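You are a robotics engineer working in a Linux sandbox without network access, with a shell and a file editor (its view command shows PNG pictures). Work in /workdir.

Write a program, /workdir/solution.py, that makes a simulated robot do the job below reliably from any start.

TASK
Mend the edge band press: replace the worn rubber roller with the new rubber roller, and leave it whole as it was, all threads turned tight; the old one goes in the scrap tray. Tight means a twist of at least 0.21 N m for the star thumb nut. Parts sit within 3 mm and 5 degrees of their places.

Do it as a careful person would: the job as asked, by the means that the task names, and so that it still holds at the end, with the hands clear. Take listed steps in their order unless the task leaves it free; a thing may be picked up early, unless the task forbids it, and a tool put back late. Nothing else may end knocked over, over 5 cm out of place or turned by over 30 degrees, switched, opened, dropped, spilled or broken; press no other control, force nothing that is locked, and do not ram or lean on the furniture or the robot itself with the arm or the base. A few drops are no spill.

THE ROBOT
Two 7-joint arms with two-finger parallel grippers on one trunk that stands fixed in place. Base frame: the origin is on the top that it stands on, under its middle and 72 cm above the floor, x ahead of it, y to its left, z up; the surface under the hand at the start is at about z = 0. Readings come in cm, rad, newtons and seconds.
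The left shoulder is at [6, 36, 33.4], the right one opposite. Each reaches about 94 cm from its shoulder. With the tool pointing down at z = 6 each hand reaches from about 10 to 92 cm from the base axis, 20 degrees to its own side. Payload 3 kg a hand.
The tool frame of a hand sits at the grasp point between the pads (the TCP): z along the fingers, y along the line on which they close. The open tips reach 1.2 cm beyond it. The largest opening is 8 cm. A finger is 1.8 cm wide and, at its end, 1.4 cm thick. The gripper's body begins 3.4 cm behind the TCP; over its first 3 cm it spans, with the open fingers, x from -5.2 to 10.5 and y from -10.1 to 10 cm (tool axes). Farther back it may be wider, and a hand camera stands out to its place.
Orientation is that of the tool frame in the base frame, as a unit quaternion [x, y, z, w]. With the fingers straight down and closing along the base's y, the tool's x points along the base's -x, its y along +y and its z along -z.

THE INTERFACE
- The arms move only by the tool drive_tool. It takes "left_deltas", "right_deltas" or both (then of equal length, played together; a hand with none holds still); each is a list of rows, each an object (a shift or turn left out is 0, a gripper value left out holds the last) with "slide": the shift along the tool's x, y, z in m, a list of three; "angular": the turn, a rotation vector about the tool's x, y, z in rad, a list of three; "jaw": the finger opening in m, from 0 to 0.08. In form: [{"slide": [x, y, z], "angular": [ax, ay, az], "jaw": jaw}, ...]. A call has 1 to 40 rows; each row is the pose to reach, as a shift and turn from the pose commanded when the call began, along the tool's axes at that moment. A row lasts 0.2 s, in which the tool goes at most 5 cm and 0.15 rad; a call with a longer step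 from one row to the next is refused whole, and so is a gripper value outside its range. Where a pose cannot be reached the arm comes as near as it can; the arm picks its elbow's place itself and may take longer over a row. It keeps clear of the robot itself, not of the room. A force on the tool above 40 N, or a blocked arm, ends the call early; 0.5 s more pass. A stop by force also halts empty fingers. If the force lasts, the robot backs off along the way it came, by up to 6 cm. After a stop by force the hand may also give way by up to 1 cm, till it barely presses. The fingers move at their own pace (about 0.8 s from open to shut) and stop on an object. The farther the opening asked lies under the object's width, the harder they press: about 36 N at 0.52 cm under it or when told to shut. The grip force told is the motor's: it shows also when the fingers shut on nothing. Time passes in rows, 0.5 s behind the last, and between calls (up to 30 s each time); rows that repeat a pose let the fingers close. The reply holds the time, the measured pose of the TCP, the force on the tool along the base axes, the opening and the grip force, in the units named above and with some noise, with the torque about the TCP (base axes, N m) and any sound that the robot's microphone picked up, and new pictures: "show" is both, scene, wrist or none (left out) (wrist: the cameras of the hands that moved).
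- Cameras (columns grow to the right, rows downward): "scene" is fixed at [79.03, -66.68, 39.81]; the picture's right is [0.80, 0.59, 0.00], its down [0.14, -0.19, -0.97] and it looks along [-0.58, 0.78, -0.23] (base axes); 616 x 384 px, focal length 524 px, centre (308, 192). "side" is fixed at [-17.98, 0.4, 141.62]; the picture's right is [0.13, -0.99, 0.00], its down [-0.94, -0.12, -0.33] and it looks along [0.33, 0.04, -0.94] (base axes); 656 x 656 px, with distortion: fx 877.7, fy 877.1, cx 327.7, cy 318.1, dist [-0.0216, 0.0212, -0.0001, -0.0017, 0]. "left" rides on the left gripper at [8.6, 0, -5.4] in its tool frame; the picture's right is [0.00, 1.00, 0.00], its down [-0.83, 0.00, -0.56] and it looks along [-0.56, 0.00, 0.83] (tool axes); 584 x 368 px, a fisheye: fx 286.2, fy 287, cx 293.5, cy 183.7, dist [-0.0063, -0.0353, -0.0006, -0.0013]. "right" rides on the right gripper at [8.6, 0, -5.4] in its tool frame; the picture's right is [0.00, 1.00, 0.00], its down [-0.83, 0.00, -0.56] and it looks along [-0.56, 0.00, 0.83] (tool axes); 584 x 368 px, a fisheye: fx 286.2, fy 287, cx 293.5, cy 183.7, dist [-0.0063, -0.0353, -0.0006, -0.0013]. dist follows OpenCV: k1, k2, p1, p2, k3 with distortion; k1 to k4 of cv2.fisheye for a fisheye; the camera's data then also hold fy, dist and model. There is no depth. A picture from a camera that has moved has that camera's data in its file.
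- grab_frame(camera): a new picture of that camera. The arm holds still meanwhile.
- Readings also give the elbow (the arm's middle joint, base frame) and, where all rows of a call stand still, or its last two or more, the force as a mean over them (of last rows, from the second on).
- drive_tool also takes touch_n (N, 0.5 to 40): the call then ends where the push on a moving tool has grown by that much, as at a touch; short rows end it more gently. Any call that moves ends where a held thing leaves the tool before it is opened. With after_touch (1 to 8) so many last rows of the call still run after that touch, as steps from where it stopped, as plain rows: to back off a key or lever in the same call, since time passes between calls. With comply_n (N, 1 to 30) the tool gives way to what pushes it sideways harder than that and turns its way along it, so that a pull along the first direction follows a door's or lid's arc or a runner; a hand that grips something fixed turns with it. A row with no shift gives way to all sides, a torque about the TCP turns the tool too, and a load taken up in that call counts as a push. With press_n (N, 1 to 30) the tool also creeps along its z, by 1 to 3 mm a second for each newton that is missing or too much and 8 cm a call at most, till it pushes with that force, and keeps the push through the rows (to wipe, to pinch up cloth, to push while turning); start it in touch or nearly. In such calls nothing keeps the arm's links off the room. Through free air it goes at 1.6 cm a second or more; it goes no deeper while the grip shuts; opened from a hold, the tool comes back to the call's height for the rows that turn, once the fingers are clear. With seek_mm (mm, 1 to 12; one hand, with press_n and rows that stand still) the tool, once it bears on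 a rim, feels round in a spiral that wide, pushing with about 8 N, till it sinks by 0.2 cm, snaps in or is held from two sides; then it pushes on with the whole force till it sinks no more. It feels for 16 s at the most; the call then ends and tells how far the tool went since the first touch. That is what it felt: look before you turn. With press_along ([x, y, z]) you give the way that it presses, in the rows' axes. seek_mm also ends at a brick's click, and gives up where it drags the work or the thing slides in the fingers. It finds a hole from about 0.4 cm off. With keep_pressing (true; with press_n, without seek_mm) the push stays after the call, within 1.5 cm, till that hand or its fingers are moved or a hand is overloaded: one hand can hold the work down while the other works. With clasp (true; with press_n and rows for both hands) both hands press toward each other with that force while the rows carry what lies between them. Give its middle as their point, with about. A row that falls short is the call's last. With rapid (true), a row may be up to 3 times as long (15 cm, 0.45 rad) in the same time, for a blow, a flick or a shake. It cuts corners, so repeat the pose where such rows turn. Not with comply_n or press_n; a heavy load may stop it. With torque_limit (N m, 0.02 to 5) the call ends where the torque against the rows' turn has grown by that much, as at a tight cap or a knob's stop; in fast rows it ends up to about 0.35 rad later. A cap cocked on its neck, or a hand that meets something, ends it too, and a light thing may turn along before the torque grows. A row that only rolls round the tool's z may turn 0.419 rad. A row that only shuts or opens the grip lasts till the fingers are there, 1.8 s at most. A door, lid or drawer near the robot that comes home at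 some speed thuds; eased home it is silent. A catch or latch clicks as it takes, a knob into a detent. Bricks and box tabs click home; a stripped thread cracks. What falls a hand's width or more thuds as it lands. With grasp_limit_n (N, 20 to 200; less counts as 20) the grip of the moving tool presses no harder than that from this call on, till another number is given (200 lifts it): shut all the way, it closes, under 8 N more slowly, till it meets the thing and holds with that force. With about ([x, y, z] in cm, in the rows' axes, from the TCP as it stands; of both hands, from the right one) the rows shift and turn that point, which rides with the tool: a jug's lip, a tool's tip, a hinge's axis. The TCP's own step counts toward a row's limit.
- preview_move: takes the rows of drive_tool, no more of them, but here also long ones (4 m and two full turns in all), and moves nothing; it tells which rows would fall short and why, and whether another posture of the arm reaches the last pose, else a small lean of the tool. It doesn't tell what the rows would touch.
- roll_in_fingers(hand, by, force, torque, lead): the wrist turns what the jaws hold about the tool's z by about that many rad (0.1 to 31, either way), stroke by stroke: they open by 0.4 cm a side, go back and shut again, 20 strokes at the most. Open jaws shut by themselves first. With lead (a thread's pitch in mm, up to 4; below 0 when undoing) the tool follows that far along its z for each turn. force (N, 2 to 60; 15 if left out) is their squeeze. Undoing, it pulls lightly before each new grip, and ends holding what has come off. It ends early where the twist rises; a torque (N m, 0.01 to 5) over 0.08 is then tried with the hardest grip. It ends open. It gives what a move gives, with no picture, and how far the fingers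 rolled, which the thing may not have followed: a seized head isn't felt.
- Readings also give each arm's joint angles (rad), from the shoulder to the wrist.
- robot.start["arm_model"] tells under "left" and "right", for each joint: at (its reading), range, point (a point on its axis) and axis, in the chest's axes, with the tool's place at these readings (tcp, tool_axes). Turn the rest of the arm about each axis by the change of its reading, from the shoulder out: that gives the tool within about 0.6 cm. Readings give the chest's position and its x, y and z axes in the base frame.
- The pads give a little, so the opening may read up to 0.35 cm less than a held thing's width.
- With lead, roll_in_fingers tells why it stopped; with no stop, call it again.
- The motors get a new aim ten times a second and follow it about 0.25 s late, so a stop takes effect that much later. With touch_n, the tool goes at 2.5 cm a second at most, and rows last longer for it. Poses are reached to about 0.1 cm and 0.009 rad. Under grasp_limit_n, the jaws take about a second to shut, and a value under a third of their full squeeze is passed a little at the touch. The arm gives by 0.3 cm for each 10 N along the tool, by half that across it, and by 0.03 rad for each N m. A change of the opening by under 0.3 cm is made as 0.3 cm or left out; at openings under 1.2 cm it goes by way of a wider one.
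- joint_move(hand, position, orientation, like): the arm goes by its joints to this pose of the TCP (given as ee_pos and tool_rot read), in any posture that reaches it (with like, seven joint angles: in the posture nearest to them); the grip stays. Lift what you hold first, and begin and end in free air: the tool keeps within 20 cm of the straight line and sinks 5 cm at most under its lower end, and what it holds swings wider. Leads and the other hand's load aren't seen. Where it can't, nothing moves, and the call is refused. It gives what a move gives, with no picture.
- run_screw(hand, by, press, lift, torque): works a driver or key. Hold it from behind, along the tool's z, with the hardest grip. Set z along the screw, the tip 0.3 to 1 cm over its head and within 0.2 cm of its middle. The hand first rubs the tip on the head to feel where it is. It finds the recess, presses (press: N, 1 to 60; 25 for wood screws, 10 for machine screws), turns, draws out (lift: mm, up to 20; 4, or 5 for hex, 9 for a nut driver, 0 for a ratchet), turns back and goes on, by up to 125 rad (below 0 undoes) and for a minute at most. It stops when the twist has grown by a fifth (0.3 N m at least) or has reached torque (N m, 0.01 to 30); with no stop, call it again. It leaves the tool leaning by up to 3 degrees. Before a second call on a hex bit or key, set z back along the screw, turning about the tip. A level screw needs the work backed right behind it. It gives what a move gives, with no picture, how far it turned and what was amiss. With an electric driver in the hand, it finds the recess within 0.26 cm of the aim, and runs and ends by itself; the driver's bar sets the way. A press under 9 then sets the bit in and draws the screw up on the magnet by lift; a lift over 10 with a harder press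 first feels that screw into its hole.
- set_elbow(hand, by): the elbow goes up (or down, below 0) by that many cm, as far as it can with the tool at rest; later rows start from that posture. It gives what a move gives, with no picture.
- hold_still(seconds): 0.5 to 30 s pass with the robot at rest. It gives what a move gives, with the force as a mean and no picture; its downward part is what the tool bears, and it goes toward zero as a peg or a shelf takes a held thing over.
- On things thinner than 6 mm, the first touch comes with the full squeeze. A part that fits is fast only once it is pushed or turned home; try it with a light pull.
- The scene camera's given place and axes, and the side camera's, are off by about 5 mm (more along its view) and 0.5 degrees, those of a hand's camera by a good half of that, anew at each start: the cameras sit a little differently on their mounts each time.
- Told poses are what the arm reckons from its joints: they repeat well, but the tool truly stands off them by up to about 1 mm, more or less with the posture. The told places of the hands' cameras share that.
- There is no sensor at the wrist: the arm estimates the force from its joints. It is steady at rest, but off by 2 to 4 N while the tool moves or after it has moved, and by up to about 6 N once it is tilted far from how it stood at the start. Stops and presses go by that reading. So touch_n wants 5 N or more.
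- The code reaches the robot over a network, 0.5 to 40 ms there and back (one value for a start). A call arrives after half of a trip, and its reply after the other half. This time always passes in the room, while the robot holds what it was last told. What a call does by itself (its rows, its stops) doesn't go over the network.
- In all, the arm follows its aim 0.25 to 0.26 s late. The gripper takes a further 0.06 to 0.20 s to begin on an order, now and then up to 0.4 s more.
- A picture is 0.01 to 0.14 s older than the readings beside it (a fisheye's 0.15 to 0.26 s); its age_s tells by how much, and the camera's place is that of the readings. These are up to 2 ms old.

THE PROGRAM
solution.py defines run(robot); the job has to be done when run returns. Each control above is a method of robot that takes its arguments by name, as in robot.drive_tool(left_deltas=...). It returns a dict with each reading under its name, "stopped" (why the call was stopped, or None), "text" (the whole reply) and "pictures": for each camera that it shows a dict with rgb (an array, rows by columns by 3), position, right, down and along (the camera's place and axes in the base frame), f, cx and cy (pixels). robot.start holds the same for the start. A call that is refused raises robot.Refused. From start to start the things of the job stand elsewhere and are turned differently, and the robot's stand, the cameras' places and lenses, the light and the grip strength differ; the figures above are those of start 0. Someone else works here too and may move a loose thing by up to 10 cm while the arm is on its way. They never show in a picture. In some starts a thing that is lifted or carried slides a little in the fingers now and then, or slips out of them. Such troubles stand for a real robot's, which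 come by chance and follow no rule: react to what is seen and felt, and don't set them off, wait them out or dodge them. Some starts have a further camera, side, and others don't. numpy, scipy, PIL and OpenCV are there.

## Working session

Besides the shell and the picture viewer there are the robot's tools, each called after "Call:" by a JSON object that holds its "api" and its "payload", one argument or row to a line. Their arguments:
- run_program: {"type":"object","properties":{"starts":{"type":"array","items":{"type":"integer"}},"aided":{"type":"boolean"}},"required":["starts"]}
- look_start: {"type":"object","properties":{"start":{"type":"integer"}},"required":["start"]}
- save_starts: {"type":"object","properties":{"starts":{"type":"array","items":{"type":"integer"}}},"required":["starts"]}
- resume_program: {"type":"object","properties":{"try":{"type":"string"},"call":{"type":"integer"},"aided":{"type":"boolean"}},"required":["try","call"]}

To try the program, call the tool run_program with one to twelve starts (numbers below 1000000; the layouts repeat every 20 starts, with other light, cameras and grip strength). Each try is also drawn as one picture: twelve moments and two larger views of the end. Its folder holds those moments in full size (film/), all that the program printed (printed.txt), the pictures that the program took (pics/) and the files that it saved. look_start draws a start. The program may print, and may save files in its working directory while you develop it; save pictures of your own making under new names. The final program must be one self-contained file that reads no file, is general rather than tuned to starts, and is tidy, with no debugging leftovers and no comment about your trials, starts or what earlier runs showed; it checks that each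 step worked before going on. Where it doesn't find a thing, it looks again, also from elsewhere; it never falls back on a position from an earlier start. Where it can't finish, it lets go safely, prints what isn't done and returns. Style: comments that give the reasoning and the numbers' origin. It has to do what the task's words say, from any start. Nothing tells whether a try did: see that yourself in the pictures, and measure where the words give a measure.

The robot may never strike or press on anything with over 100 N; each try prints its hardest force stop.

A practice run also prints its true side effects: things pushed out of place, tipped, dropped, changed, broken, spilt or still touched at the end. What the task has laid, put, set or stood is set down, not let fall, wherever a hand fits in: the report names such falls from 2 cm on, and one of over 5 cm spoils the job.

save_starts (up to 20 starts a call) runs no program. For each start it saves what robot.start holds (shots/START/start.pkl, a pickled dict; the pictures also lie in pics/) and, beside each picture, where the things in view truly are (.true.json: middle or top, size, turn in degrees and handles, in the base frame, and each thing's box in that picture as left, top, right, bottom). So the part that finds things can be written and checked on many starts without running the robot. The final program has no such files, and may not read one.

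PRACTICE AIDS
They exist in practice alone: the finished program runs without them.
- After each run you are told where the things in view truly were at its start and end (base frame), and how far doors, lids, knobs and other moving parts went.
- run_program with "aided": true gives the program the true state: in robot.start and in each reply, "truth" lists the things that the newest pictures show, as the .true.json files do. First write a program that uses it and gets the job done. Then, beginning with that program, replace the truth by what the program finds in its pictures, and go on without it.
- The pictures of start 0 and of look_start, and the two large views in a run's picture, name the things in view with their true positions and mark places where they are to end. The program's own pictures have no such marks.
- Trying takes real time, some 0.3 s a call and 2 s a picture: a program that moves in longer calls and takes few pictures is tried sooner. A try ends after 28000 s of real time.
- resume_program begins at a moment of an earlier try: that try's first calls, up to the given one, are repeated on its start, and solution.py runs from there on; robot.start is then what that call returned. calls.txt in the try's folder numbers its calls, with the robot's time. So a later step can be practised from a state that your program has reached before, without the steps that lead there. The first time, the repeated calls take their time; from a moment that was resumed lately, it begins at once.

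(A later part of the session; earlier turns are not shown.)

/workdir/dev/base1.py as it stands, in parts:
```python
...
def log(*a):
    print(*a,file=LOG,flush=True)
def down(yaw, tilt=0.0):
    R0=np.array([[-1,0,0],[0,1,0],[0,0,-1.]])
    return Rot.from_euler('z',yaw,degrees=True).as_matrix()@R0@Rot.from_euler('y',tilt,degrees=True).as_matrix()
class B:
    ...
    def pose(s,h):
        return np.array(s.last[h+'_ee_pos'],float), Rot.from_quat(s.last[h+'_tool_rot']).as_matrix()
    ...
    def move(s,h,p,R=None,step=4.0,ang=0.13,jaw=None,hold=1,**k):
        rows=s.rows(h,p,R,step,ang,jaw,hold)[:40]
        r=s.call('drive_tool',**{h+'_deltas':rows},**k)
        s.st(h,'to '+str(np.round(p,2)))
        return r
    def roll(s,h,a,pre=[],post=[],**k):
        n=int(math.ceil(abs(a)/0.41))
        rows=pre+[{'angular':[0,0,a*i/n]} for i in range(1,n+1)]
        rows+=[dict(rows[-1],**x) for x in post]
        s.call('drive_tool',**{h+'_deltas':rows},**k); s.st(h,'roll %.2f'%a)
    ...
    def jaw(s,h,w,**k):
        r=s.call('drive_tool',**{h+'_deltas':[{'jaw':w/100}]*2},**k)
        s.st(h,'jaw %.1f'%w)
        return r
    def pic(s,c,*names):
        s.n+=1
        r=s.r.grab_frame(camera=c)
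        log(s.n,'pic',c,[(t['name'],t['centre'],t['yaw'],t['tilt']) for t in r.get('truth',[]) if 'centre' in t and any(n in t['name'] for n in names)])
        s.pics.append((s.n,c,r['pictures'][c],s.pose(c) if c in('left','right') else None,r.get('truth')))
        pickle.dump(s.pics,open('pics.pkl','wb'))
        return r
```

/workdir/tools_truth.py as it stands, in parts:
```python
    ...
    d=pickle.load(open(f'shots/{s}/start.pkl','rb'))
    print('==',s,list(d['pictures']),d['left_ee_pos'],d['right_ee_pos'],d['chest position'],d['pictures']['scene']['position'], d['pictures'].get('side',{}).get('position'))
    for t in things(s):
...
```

```bash
cd /workdir; for s in 0 4 5 8; do echo == $s; grep -E 'TOL|LOST|left the tool|heard' runs/006_start$s/log.txt | cut -c1-150; done; sh() { sed "s/star thumb //g; s/stopped in row/STOP/; s/(right hand): //; s/the commanded pose.*//; s/('nut', \[[0-9.]*, 17.8, 13.6\], -90.0, 0), //" | cut -c1-200; }; echo; awk '$1>=42' runs/006_start0/log.txt | grep -v TOL| sh; echo; awk '$1>=20' runs/006_start4/log.txt | grep -v TOL | sh
```

```text
== 0
TOL nut 0 0 0 reached 0.5 lat [ 0. -0.] [0.0, 0.4, 1.2]
TOL nut 0 0.1 0 reached 0.54 lat [0.02 0.04] [0.0, 0.2, 2.2]
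TOL nut 0.1 0 0 reached 0.52 lat [ 0.02 -0.01] [-0.6, -0.6, 1.8]
TOL nut 0 -0.15 0 reached 0.53 lat [-0.01 -0.04] [3.3, -2.5, 3.6]
TOL nut 0 0.2 0 reached 1.03 lat [0.02 0.2 ] [1.5, 1.1, 2.1]
== 4
TOL nut 0 0 0 reached 0.41 lat [-0.07  0.04] [0.1, -0.4, 2.5]
== 5
TOL guard 0 0 0 reached 0.0 lat [-0.06 -0.03] [0.2, 0.0, -1.3]
TOL guard 0 0 0.6 reached 0.8 lat [ 0.   -0.11] [-0.2, 0.4, -0.1]
TOL guard 0 0 -1.0 reached 0.18 lat [ 0.01 -0.02] [-3.7, -1.1, 2.2]
TOL guard 0 0.1 0 reached 0.07 lat [0.  0.1] [1.1, 0.2, 0.7]
TOL guard 0.1 0 0 reached 0.1 lat [ 0.04 -0.01] [-0.9, 0.6, 1.9]
TOL guard 0 -0.15 0 reached 1.62 lat [ 0.01 -0.2 ] [0.3, -1.5, -2.0]
TOL guard 0 0 1.5 reached 1.64 lat [-0.02 -0.03] [0.8, -0.7, -0.3]
TOL guard 0 0.2 0 reached 0.04 lat [-0.01  0.13] [2.4, -0.8, -1.3]
TOL spacer 0 0 0 reached 0.05 lat [ 0.03 -0.09] [1.1, -0.9, -0.1]
TOL spacer 0 0.1 0 reached 0.61 lat [0.   0.05] [0.3, -1.8, -1.7]
TOL spacer 0.1 0 0 reached 0.01 lat [0.05 0.02] [-0.8, -0.4, 0.3]
TOL spacer 0 -0.15 0 reached 0.05 lat [ 0.   -0.15] [1.1, 0.8, -0.7]
TOL spacer 0 0.2 0 reached 0.68 lat [0.   0.23] [0.6, -2.3, -1.4]
TOL spacer -0.2 0 0 reached 0.68 lat [-0.26  0.03] [-0.8, 0.1, 0.1]
TOL spacer 0 0.3 0 reached 0.68 lat [0.03 0.26] [1.2, -0.9, 1.8]
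TOL yoke 0 0 0 reached 0.08 lat [0.03 0.03] [-1.7, -0.8, -1.9]
TOL yoke 0 0 0.6 reached 2.48 lat [ 0.01 -0.01] [0.4, -0.4, -1.8]
TOL yoke 0 0 -1.0 reached 4.23 lat [-0.07 -0.02] [0.2, 1.1, -2.6]
TOL yoke 0 0.1 0 reached 1.65 lat [0.01 0.05] [1.4, -2.0, -1.2]
TOL yoke 0.1 0 0 reached 1.63 lat [0.01 0.03] [0.3, -0.2, -3.0]
TOL yoke 0 -0.15 0 reached 2.51 lat [ 0.01 -0.11] [0.2, 0.2, -2.1]
TOL yoke 0 0 1.5 reached 4.19 lat [-0.05 -0.04] [-1.0, -0.2, -2.5]
TOL yoke 0 0.2 0 reached 4.21 lat [-0.04  0.22] [-0.9, -1.2, -1.3]
TOL collar 0 0 0 reached 0.0 lat [-0.01  0.01] [-0.9, -1.1, -1.7]
TOL collar 0 0.1 0 reached -0.08 lat [0.01 0.02] [0.8, -2.4, -1.3]
TOL collar 0.1 0 0 reached 0.03 lat [0.04 0.02] [0.3, -2.1, -2.9]
TOL collar 0 -0.15 0 reached -0.01 lat [ 0.02 -0.05] [0.7, 0.4, -1.6]
TOL collar 0 0.2 0 reached 1.28 lat [-0.    0.27] [0.2, -0.6, -2.5]
TOL collar -0.2 0 0 reached 1.3 lat [-0.25  0.02] [-0.2, -1.0, -0.1]
TOL collar 0 0.3 0 reached 1.26 lat [0.02 0.33] [-1.1, -0.9, -0.8]
TOL worn 0 0 0 reached -0.01 lat [-0.04  0.02] [-1.1, -0.5, -2.8]
TOL worn 0 0.1 0 reached 0.0 lat [0.   0.04] [1.0, -0.8, -1.1]
TOL worn 0.1 0 0 reached -0.08 lat [0.01 0.  ] [0.5, 0.7, -2.3]
TOL worn 0 -0.15 0 reached -0.02 lat [ 0.02 -0.03] [0.6, 0.0, -2.2]
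TOL worn 0 0.2 0 reached 1.45 lat [0.02 0.26] [-0.3, -0.2, -0.6]
TOL worn -0.2 0 0 reached 1.46 lat [-0.24  0.04] [-1.4, 0.2, -2.9]
TOL worn 0 0.3 0 reached 1.45 lat [0.02 0.33] [0.4, -1.1, -2.8]
== 8
TOL guard 0 0 0 reached -0.02 lat [-0.07  0.06] [1.2, 0.0, -0.8]
TOL guard 0 0 0.6 reached 0.74 lat [-0.1  -0.03] [-1.0, 2.0, -0.1]
TOL guard 0 0 -1.0 reached 0.18 lat [-0.07  0.  ] [-5.5, 0.0, 4.6]
TOL guard 0 0.1 0 reached 0.18 lat [-0.03  0.08] [2.3, 2.3, 3.5]
TOL guard 0.1 0 0 reached 0.13 lat [0.06 0.02] [-0.6, 0.5, 4.8]
TOL guard 0 -0.15 0 reached 1.61 lat [-0.11 -0.16] [0.1, 0.0, 2.5]
TOL guard 0 0 1.5 reached 1.58 lat [-0.07  0.  ] [-0.6, 0.8, -0.7]
TOL guard 0 0.2 0 reached 1.56 lat [-0.   0.2] [0.9, 0.9, -0.4]
TOL spacer 0 0 0 reached 0.03 lat [0.02 0.03] [0.0, 0.8, -0.7]
TOL spacer 0 0.1 0 reached 0.71 lat [-0.05  0.18] [-0.2, -0.4, 1.2]
TOL spacer 0.1 0 0 reached 0.01 lat [ 0.03 -0.01] [-0.6, -0.2, 0.2]
TOL spacer 0 -0.15 0 reached 0.02 lat [ 0.04 -0.08] [1.6, -0.1, 1.1]
TOL spacer 0 0.2 0 reached 0.71 lat [0.   0.17] [0.7, 0.1, 1.3]
TOL spacer -0.2 0 0 reached 0.68 lat [-0.22  0.1 ] [0.8, -0.4, -1.3]
TOL spacer 0 0.3 0 reached 0.68 lat [0.07 0.28] [0.0, 0.1, 1.9]
TOL yoke 0 0 0 reached -0.01 lat [ 0.02 -0.  ] [1.4, 0.3, -0.3]
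TOL yoke 0 0 0.6 reached 2.54 lat [-0.04  0.05] [0.5, 0.3, 0.4]
TOL yoke 0 0 -1.0 reached 4.5 lat [-0.11  0.02] [2.0, -1.9, 2.7]
TOL yoke 0 0.1 0 reached 1.88 lat [-0.02  0.05] [0.1, 0.9, -1.9]
TOL yoke 0.1 0 0 reached 2.82 lat [ 0.12 -0.03] [1.1, 6.4, -0.5]
TOL yoke 0 -0.15 0 reached 3.68 lat [ 0.07 -0.17] [-0.3, 1.9, 1.4]
TOL yoke 0 0 1.5 reached 3.7 lat [ 0.12 -0.04] [1.4, 2.3, 0.6]
TOL yoke 0 0.2 0 reached 3.08 lat [-0.01  0.2 ] [0.6, 0.3, -1.8]
201 to [41.9 15.  19. ] 344.6 [34.04, 14.08, 17.03] F [-0.7, -0.9, -0.7] Tz -0.08 gap 1.94 2.6 q7 -0.147 stopped in row 3 (right hand): the held thing
TOL collar 0 0 0 reached 1.34 lat [-0.04  0.11] [0.9, -1.1, 0.2]
LOST
TOL worn 0 0 0 reached 0.05 lat [-0.06 -0.03] [-0.2, 0.0, 0.7]
LOST

42 to [22.89 -1.77 16.2 ] 87.9 [22.93, -1.76, 16.18] F [1.6, -0.3, 0.2] Tz -0.11 gap 3.05 34.6 q7 -3.26  
43 to [22.89 -1.77 14.3 ] 89.7 [22.87, -1.77, 15.13] F [-1.3, -0.1, 1.1] Tz -0.03 gap 3.05 34.2 q7 -3.253 STOP 6 the force on the tool changed by as much as was asked; 
44 pic right [('nut', [22.8, -1.8, 14.3], 145.0, 0)]
45 stroke 94.2 [22.82, -1.79, 15.01] F [0.7, -0.7, -1.1] Tz -0.03 gap 3.05 34.6 q7 1.833  
46 pic right [('nut', [22.9, -1.8, 14.2], -155.0, 0)]
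47 roll -5.24 97.9 [22.85, -1.81, 14.96] F [0.7, -0.2, -0.3] Tz 0.03 gap 3.86 0.0 q7 -3.25  
48 stroke 101.4 [22.84, -1.82, 14.96] F [1.9, 1.8, 1.2] Tz 0.07 gap 3.05 35.4 q7 1.845  
49 pic right [('nut', [22.8, -1.8, 14.1], -96.0, 0)]
50 roll -5.24 105.1 [22.85, -1.81, 14.95] F [1.1, 0.3, 0.4] Tz 0.0 gap 3.86 0.0 q7 -3.245  
51 stroke 108.6 [22.87, -1.82, 14.83] F [1.6, 2.8, 3.1] Tz -0.09 gap 3.05 35.1 q7 1.854  
52 pic right [('nut', [22.8, -1.8, 14.0], -36.0, 0)]
53 roll -5.24 112.3 [22.88, -1.8, 14.84] F [1.8, -0.8, 2.0] Tz -0.17 gap 3.86 0.1 q7 -3.25  
54 stroke 118.8 [22.86, -1.81, 14.76] F [0.4, 1.0, -0.6] Tz -0.08 gap 3.05 35.4 q7 1.855  
55 pic right [('nut', [22.8, -1.8, 13.9], 24.0, 0)]
56 roll -5.24 123.2 [22.87, -1.8, 14.77] F [0.7, 1.6, 0.6] Tz -0.06 gap 3.86 0.0 q7 -3.243  
57 stroke 127.7 [22.84, -1.81, 14.65] F [1.4, 2.7, 0.7] Tz 0.03 gap 3.05 35.7 q7 1.866  
58 pic right [('nut', [22.8, -1.8, 13.8], 84.0, 0)]
59 roll -5.24 131.6 [22.88, -1.76, 14.6] F [2.4, 0.8, 1.3] Tz 0.02 gap 3.86 0.0 q7 -3.253  
60 stroke 135.9 [22.8, -1.76, 14.48] F [2.4, 3.8, -1.8] Tz 0.04 gap 3.05 35.5 q7 1.868  
61 pic right [('nut', [22.9, -1.8, 13.7], 144.0, 0)]
62 roll -5.24 140.8 [22.82, -1.74, 14.51] F [0.6, 2.7, 0.7] Tz -0.11 gap 3.86 0.0 q7 -3.243  
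63 stroke 146.2 [22.82, -1.78, 14.43] F [3.6, 3.7, -0.7] Tz -0.02 gap 3.05 36.0 q7 1.876  
64 pic right [('nut', [22.8, -1.8, 13.6], -157.0, 0)]
65 roll -5.24 150.7 [22.92, -1.76, 14.44] F [1.5, 0.2, 2.1] Tz -0.15 gap 3.86 0.1 q7 -3.246  
66 stroke 152.5 [22.93, -1.8, 14.42] F [1.0, 0.8, 0.1] Tz 0.06 gap 3.05 35.5 q7 -2.313 STOP 4 the torque grew by the amount asked; 
67 pic right [('nut', [22.8, -1.8, 13.6], 149.0, 0)]
68 still 154.0 [22.93, -1.8, 14.42] F [0.4, 0.9, 0.2] Tz 0.06 gap 3.05 35.5 q7 -2.313  
69 rif 166.9 [22.91, -1.83, 14.41] F [0.8, -1.7, 0.8] Tz -0.07 gap 4.75 0.1 q7 -1.782 the twist at the wrist rose to the torque asked for {'fingers rolled': 0.367, 'strokes': 2}
70 pic right [('nut', [22.8, -1.8, 13.6], 118.0, 0)]
71 jaw 2.5 168.5 [22.91, -1.82, 14.41] F [1.5, -0.5, 0.8] Tz -0.17 gap 3.05 34.9 q7 -1.782  
72 roll -0.01 169.2 [22.91, -1.82, 14.41] F [0.9, -0.7, 0.6] Tz -0.4 gap 3.05 36.0 q7 -1.789  
73 roll -0.01 169.9 [22.91, -1.82, 14.41] F [0.0, -1.0, 3.0] Tz -0.34 gap 3.05 35.8 q7 -1.803  
74 roll -0.01 170.6 [22.91, -1.82, 14.41] F [1.7, -0.6, 1.0] Tz -0.32 gap 3.05 34.9 q7 -1.815  
75 roll -0.01 171.3 [22.91, -1.82, 14.41] F [0.2, -1.4, 1.0] Tz -0.28 gap 3.05 35.2 q7 -1.831  
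76 roll -0.01 172.0 [22.91, -1.82, 14.41] F [1.5, -0.6, 0.9] Tz -0.29 gap 3.05 35.7 q7 -1.845  
77 roll -0.01 172.7 [22.91, -1.82, 14.41] F [0.1, 0.7, -0.4] Tz -0.25 gap 3.05 35.3 q7 -1.861  
78 roll -0.01 173.4 [22.91, -1.82, 14.41] F [-0.5, -0.9, 1.0] Tz -0.13 gap 3.05 35.3 q7 -1.876  
79 roll -0.01 174.1 [22.91, -1.82, 14.41] F [1.1, -0.7, 2.2] Tz -0.24 gap 3.05 35.3 q7 -1.894  
80 roll -0.01 174.8 [22.91, -1.82, 14.41] F [1.7, 1.3, 1.1] Tz -0.25 gap 3.05 35.4 q7 -1.908  
81 roll -0.01 175.5 [22.91, -1.82, 14.41] F [-1.2, -0.8, 3.8] Tz -0.22 gap 3.05 35.0 q7 -1.927  
82 roll -0.01 176.2 [22.91, -1.81, 14.41] F [0.0, 0.9, 1.9] Tz -0.3 gap 3.05 35.6 q7 -1.941  
83 roll -0.01 176.9 [22.91, -1.81, 14.41] F [2.2, 3.0, 1.9] Tz -0.19 gap 3.05 35.4 q7 -1.955  
84 roll -0.01 177.6 [22.91, -1.81, 14.41] F [0.7, 1.5, 2.6] Tz -0.24 gap 3.05 35.4 q7 -1.967  
85 roll -0.01 178.3 [22.91, -1.81, 14.41] F [-0.1, 0.3, 0.8] Tz -0.25 gap 3.05 35.1 q7 -1.983  
86 pic right [('nut', [22.8, -1.8, 13.6], 129.0, 0)]

20 to [27.89 -1.81 16.2 ] 68.8 [27.82, -1.73, 16.23] F [-0.1, 0.2, 0.0] Tz -0.09 gap 3.1 39.1 q7 -3.3  
21 pic right [('nut', [27.9, -1.7, 15.5], 150.0, 0)]
22 to [27.89 -1.81 16.2 ] 69.8 [27.88, -1.86, 16.23] F [0.0, 0.7, 0.2] Tz -0.01 gap 3.1 39.0 q7 -3.295  
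23 to [27.89 -1.81 14.3 ] 71.7 [27.87, -1.83, 14.98] F [0.5, 0.3, 1.4] Tz 0.34 gap 3.1 39.5 q7 -3.279 STOP 7 the force on the tool changed by as much as was asked; 
24 pic right [('nut', [27.9, -1.8, 14.3], 149.0, 0)]
25 stroke 75.0 [27.91, -1.87, 14.9] F [-1.3, -2.6, -0.8] Tz 0.0 gap 3.1 39.1 q7 1.925  
26 pic right [('nut', [27.9, -1.8, 14.2], -151.0, 0)]
27 roll -5.24 78.8 [27.95, -1.81, 14.9] F [-0.5, 0.6, 1.3] Tz 0.05 gap 3.8 0.1 q7 -3.281  
28 stroke 82.8 [27.83, -1.76, 14.8] F [-3.4, 1.5, 1.7] Tz 0.1 gap 3.1 39.1 q7 1.934  
29 pic right [('nut', [27.9, -1.8, 14.1], -92.0, 0)]
30 roll -5.24 86.6 [27.94, -1.78, 14.87] F [-0.3, 0.5, 1.5] Tz -0.04 gap 3.8 0.1 q7 -3.274  
31 stroke 91.1 [27.84, -1.9, 14.8] F [-0.5, -0.3, 1.2] Tz 0.24 gap 3.1 39.3 q7 0.232 STOP 11 the torque grew by the amount asked; 
32 pic right [('nut', [27.9, -1.8, 14.0], 66.0, 0)]
33 still 92.6 [27.84, -1.9, 14.8] F [-0.2, 0.0, 1.5] Tz 0.22 gap 3.1 39.4 q7 0.232  
34 roll 0.04 93.3 [27.83, -1.9, 14.8] F [-0.8, 1.2, 1.3] Tz 0.17 gap 3.1 38.9 q7 0.272  
35 roll 0.04 94.1 [27.83, -1.9, 14.8] F [-0.8, 1.1, 1.3] Tz 0.2 gap 3.1 38.8 q7 0.309  
36 roll 0.04 94.8 [27.83, -1.89, 14.79] F [0.0, 0.3, 1.3] Tz 0.24 gap 3.1 39.6 q7 0.347  
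37 roll 0.04 95.5 [27.83, -1.89, 14.79] F [0.1, 0.6, 1.0] Tz 0.17 gap 3.1 39.1 q7 0.393  
38 roll 0.04 96.3 [27.83, -1.89, 14.79] F [0.4, 0.8, 0.8] Tz 0.14 gap 3.1 39.7 q7 0.429  
39 pic right [('nut', [27.9, -1.8, 14.0], 54.0, 0)]
40 jaw 3.8 97.5 [27.83, -1.89, 14.79] F [0.5, 0.6, 0.6] Tz 0.12 gap 3.8 0.0 q7 0.429  
41 jaw 2.5 98.6 [27.83, -1.89, 14.79] F [0.7, 0.6, 0.9] Tz 0.13 gap 3.1 39.6 q7 0.429  
42 roll -0.01 99.3 [27.83, -1.89, 14.79] F [0.8, 0.3, 0.7] Tz 0.23 gap 3.1 38.9 q7 0.417  
43 roll -0.01 100.1 [27.83, -1.89, 14.79] F [1.1, -0.2, 0.4] Tz 0.17 gap 3.1 39.3 q7 0.403  
44 roll -0.01 100.8 [27.83, -1.89, 14.79] F [1.3, 0.0, 0.7] Tz -0.11 gap 3.1 39.2 q7 0.389  
45 roll -0.01 101.5 [27.83, -1.89, 14.79] F [1.4, 0.3, 0.6] Tz 0.15 gap 3.1 38.8 q7 0.375  
46 roll -0.01 102.3 [27.83, -1.89, 14.79] F [1.6, 0.1, 0.6] Tz 0.06 gap 3.1 39.0 q7 0.36  
47 roll -0.01 103.0 [27.83, -1.89, 14.79] F [1.2, -0.4, 0.9] Tz 0.14 gap 3.1 39.9 q7 0.342  
48 roll -0.01 103.7 [27.83, -1.89, 14.79] F [0.9, 0.0, 1.0] Tz -0.04 gap 3.1 39.6 q7 0.328  
49 roll -0.01 104.5 [27.83, -1.89, 14.79] F [0.7, 0.0, 1.2] Tz 0.01 gap 3.1 39.2 q7 0.311  
50 roll -0.01 105.2 [27.83, -1.9, 14.79] F [0.8, -0.3, 1.3] Tz -0.14 gap 3.1 39.0 q7 0.297  
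51 roll -0.01 105.9 [27.83, -1.9, 14.79] F [1.3, -0.3, 1.4] Tz 0.06 gap 3.1 39.4 q7 0.284  
52 roll -0.01 106.7 [27.84, -1.9, 14.79] F [1.2, -0.4, 0.9] Tz -0.07 gap 3.1 38.9 q7 0.267  
53 roll -0.01 107.4 [27.84, -1.9, 14.79] F [1.5, -0.5, 0.4] Tz 0.04 gap 3.1 39.0 q7 0.251  
54 roll -0.01 108.1 [27.84, -1.9, 14.79] F [1.6, -0.4, 0.4] Tz 0.11 gap 3.1 38.9 q7 0.243  
55 roll -0.01 108.9 [27.84, -1.9, 14.79] F [1.4, -0.3, 0.3] Tz 0.12 gap 3.1 39.4 q7 0.227  
56 pic right [('nut', [27.9, -1.8, 14.0], 66.0, 0)]
```

```bash
cd /workdir; cat > dev/v0.py <<'E'
import numpy as np, cv2, pickle
from PIL import Image
def project(p,P):
    M=np.array([p['right'],p['down'],p['along']])
    c=(P-p['position'])@M.T
    r=np.hypot(c[...,0],c[...,1])+1e-9; th=np.arctan2(r,c[...,2]); k=p['dist']; t2=th*th
    td=th*(1+t2*(k[0]+t2*(k[1]+t2*(k[2]+t2*k[3]))))
    return np.stack([p['f']*td*c[...,0]/r+p['cx'],p['fy']*td*c[...,1]/r+p['cy']],-1)
def rect(p,z,x0,x1,y0,y1,s,grid=1):
    X,Y=np.meshgrid(np.arange(x1,x0,-1/s),np.arange(y1,y0,-1/s),indexing='ij')
    uv=project(p,np.stack([X,Y,np.full_like(X,z)],-1)).astype('f4')
    im=cv2.remap(p['rgb'],uv[...,0],uv[...,1],cv2.INTER_CUBIC)
    if grid:
        for x in np.arange(np.ceil(x0/grid)*grid,x1,grid):
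            r=int(round((x1-x)*s)); im[min(r,len(im)-1),::4]=(0,255,255); cv2.putText(im,'%g'%x,(0,r),0,.35,(0,255,0))
        for y in np.arange(np.ceil(y0/grid)*grid,y1,grid):
            c=int(round((y1-y)*s)); im[::4,min(c,im.shape[1]-1)]=(0,255,255); cv2.putText(im,'%g'%y,(c,10),0,.35,(0,255,0))
    return im
E
python - <<'E'
import sys; sys.path.insert(0,'/workdir/dev')
from v0 import *
P={n:p for n,c,p,pose,t in pickle.load(open('runs/005_start2/pics.pkl','rb'))}
def sh(p,d):
    p=dict(p); p['position']=p['position']-np.array(d); return p
o=[27.9,13,0]
a=rect(sh(P[50],o),12.5,-3.5,3.5,-13,13,50)
b=rect(sh(P[96],o),10.2,-2.5,2.5,-13,13,50)
c=rect(sh(P[66],o),2.8,-10,28,-45,45,14.45,grid=5)[:,:1300]
Image.fromarray(np.vstack([a,b,c])).save('pics/t.png')
E
```

```text
(no output)
```

View /workdir/pics/t.png

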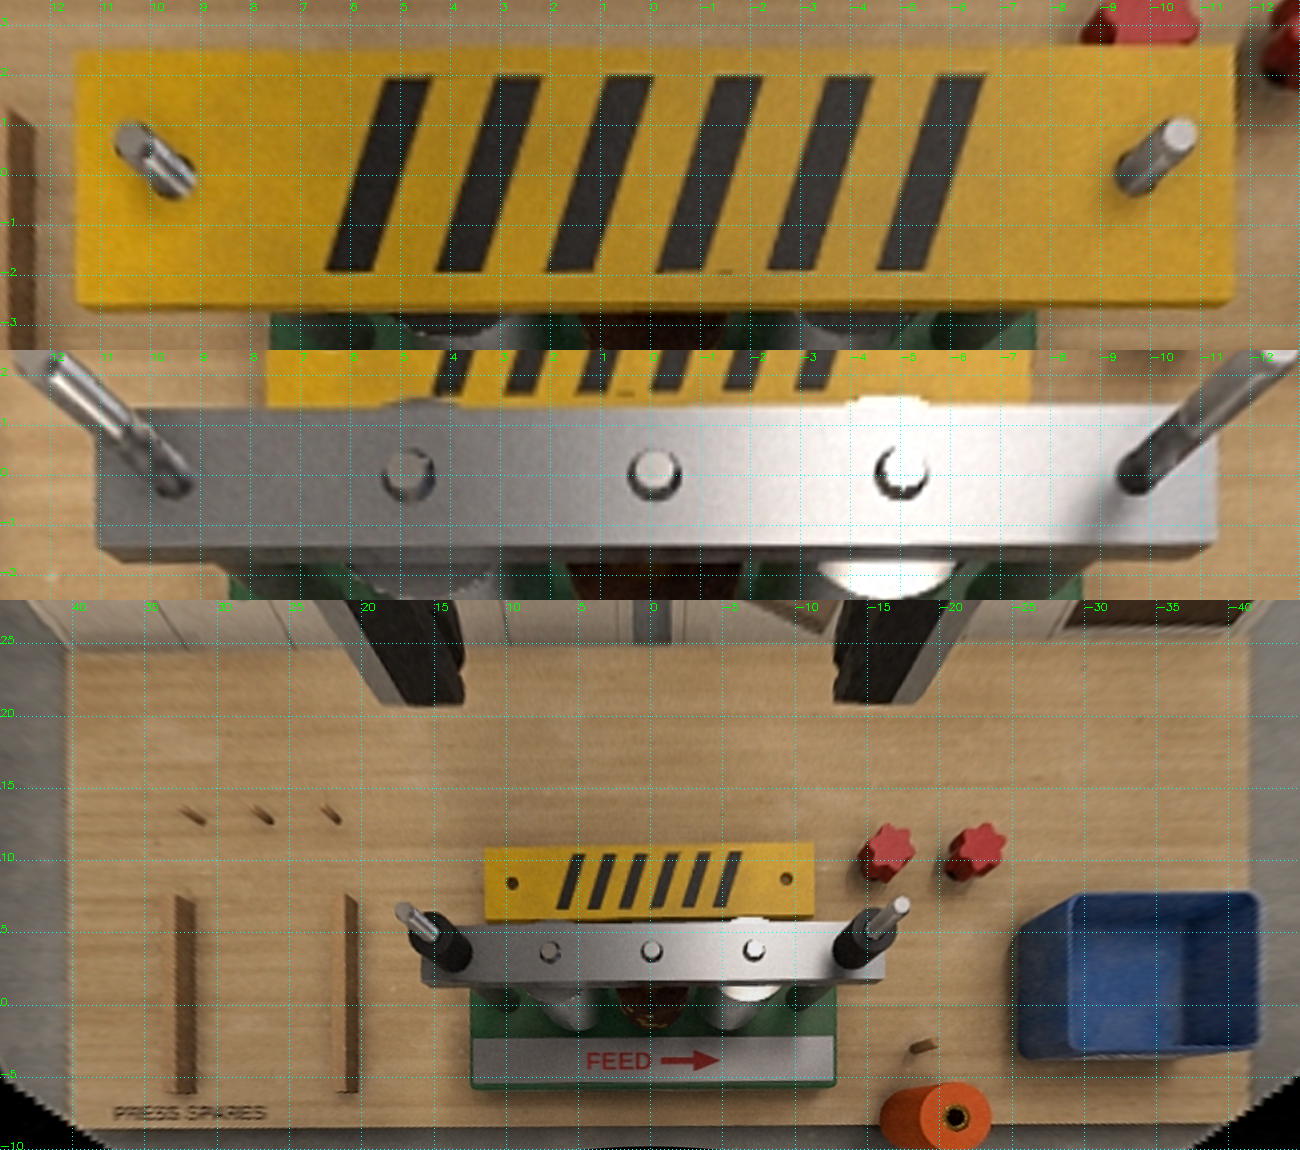

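```bash
cd /workdir; cat dev/base1.py > solution.py; cat >> solution.py <<'E'
def get(r,name):
    return [t for t in r['truth'] if t['name']==name]
def run(robot):
    b=B(robot); h='right'
    T=robot.start
    X,Y=get(T,'finger guard')[0]['centre'][:2]
    b.move('left',[42,30,38],down(0,-20)); b.pic('left')
    b.move('left',[35,55,38],down(0))
    b.move(h,[42,-8,38],down(0,-20)); b.pic(h)
    b.move(h,[X+3,Y,24],down(0),hold=2); b.pic(h)
    b.move(h,[X,Y,18],down(0),hold=2); b.pic(h)
    b.roll(h,-math.pi/2,post=[{}]); b.pic(h)
    b.roll(h,-math.pi/2,post=[{}]); b.pic(h)
    b.roll(h,-math.pi/3,post=[{}]); b.pic(h)
    b.roll(h,math.pi*5/6,post=[{}])
    b.move(h,[X,Y,13],down(90),step=1.5,hold=2); b.pic(h)
    b.move(h,[X,Y,22],down(90))
    b.move(h,[X,Y,22],down(0))
    c=get(T,'new rubber roller')[0]['centre']
    if np.hypot(c[0]-6,c[1]+36)<31:
        b.move(h,[35,-45,35],down(0)); h='left'
        b.move(h,[38,20,35],down(0))
    yaw=90 if h=='right' else -90
    if c[0]>X+7 and c[1]>Y-14: yaw=180 if h=='right' else -180
    elif abs(c[1]-Y)<22: yaw=90 if h=='right' else -90
    p,_=b.pose(h)
    b.move(h,p,down(yaw/2)); b.move(h,[c[0],c[1],22],down(yaw))
    c=get(b.pic(h,'new'),'new rubber roller')[0]['centre']
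    b.move(h,[c[0],c[1],14],down(yaw),touch_n=20)
    c=get(b.pic(h,'new'),'new rubber roller')[0]['centre']
    b.move(h,[c[0],c[1],14],down(yaw),touch_n=20)
    spots=[[X+16,Y-22],[X+16,Y-3]]
    for k in range(8):
        b.move(h,[c[0],c[1],c[2]+1.3],None,touch_n=10)
        if b.last['stopped']: return
        b.jaw(h,3.5); r=b.pic(h,'new'); 
        if b.last[h+'_finger_gap']<3.7: return
        def rel(r):
            p,R=b.pose(h); t=get(r,'new rubber roller')[0]
            return np.round(R.T@(np.array(t['centre'])-p),2),t['tilt']
        a=rel(r)
        b.move(h,[c[0],c[1],13 if k==0 or k%2 else 8],None,step=1.5); r=b.pic(h); a2=rel(r)
        s=spots[k%2]
        if not b.last['stopped']:
            b.move(h,[s[0],s[1],13 if k==0 or k%2 else 8],None,step=3)
        r=b.pic(h,'new')
        log('CARRY',k,a,a2,rel(r),b.last['stopped'])
        if b.last[h+'_finger_gap']<3.7:
            c=get(r,'new rubber roller')[0]
            log('CARRY dropped',c['centre'],c['tilt'])
            if c['tilt']>5: return
            c=c['centre']; b.move(h,[c[0],c[1],13],None,jaw=8); continue
        b.move(h,[s[0],s[1],4.5],None,touch_n=6)
        b.jaw(h,7); b.move(h,[s[0],s[1],11],None)
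        c=get(b.pic(h,'new'),'new rubber roller')[0]['centre']
E
```

```text
(no output)
```

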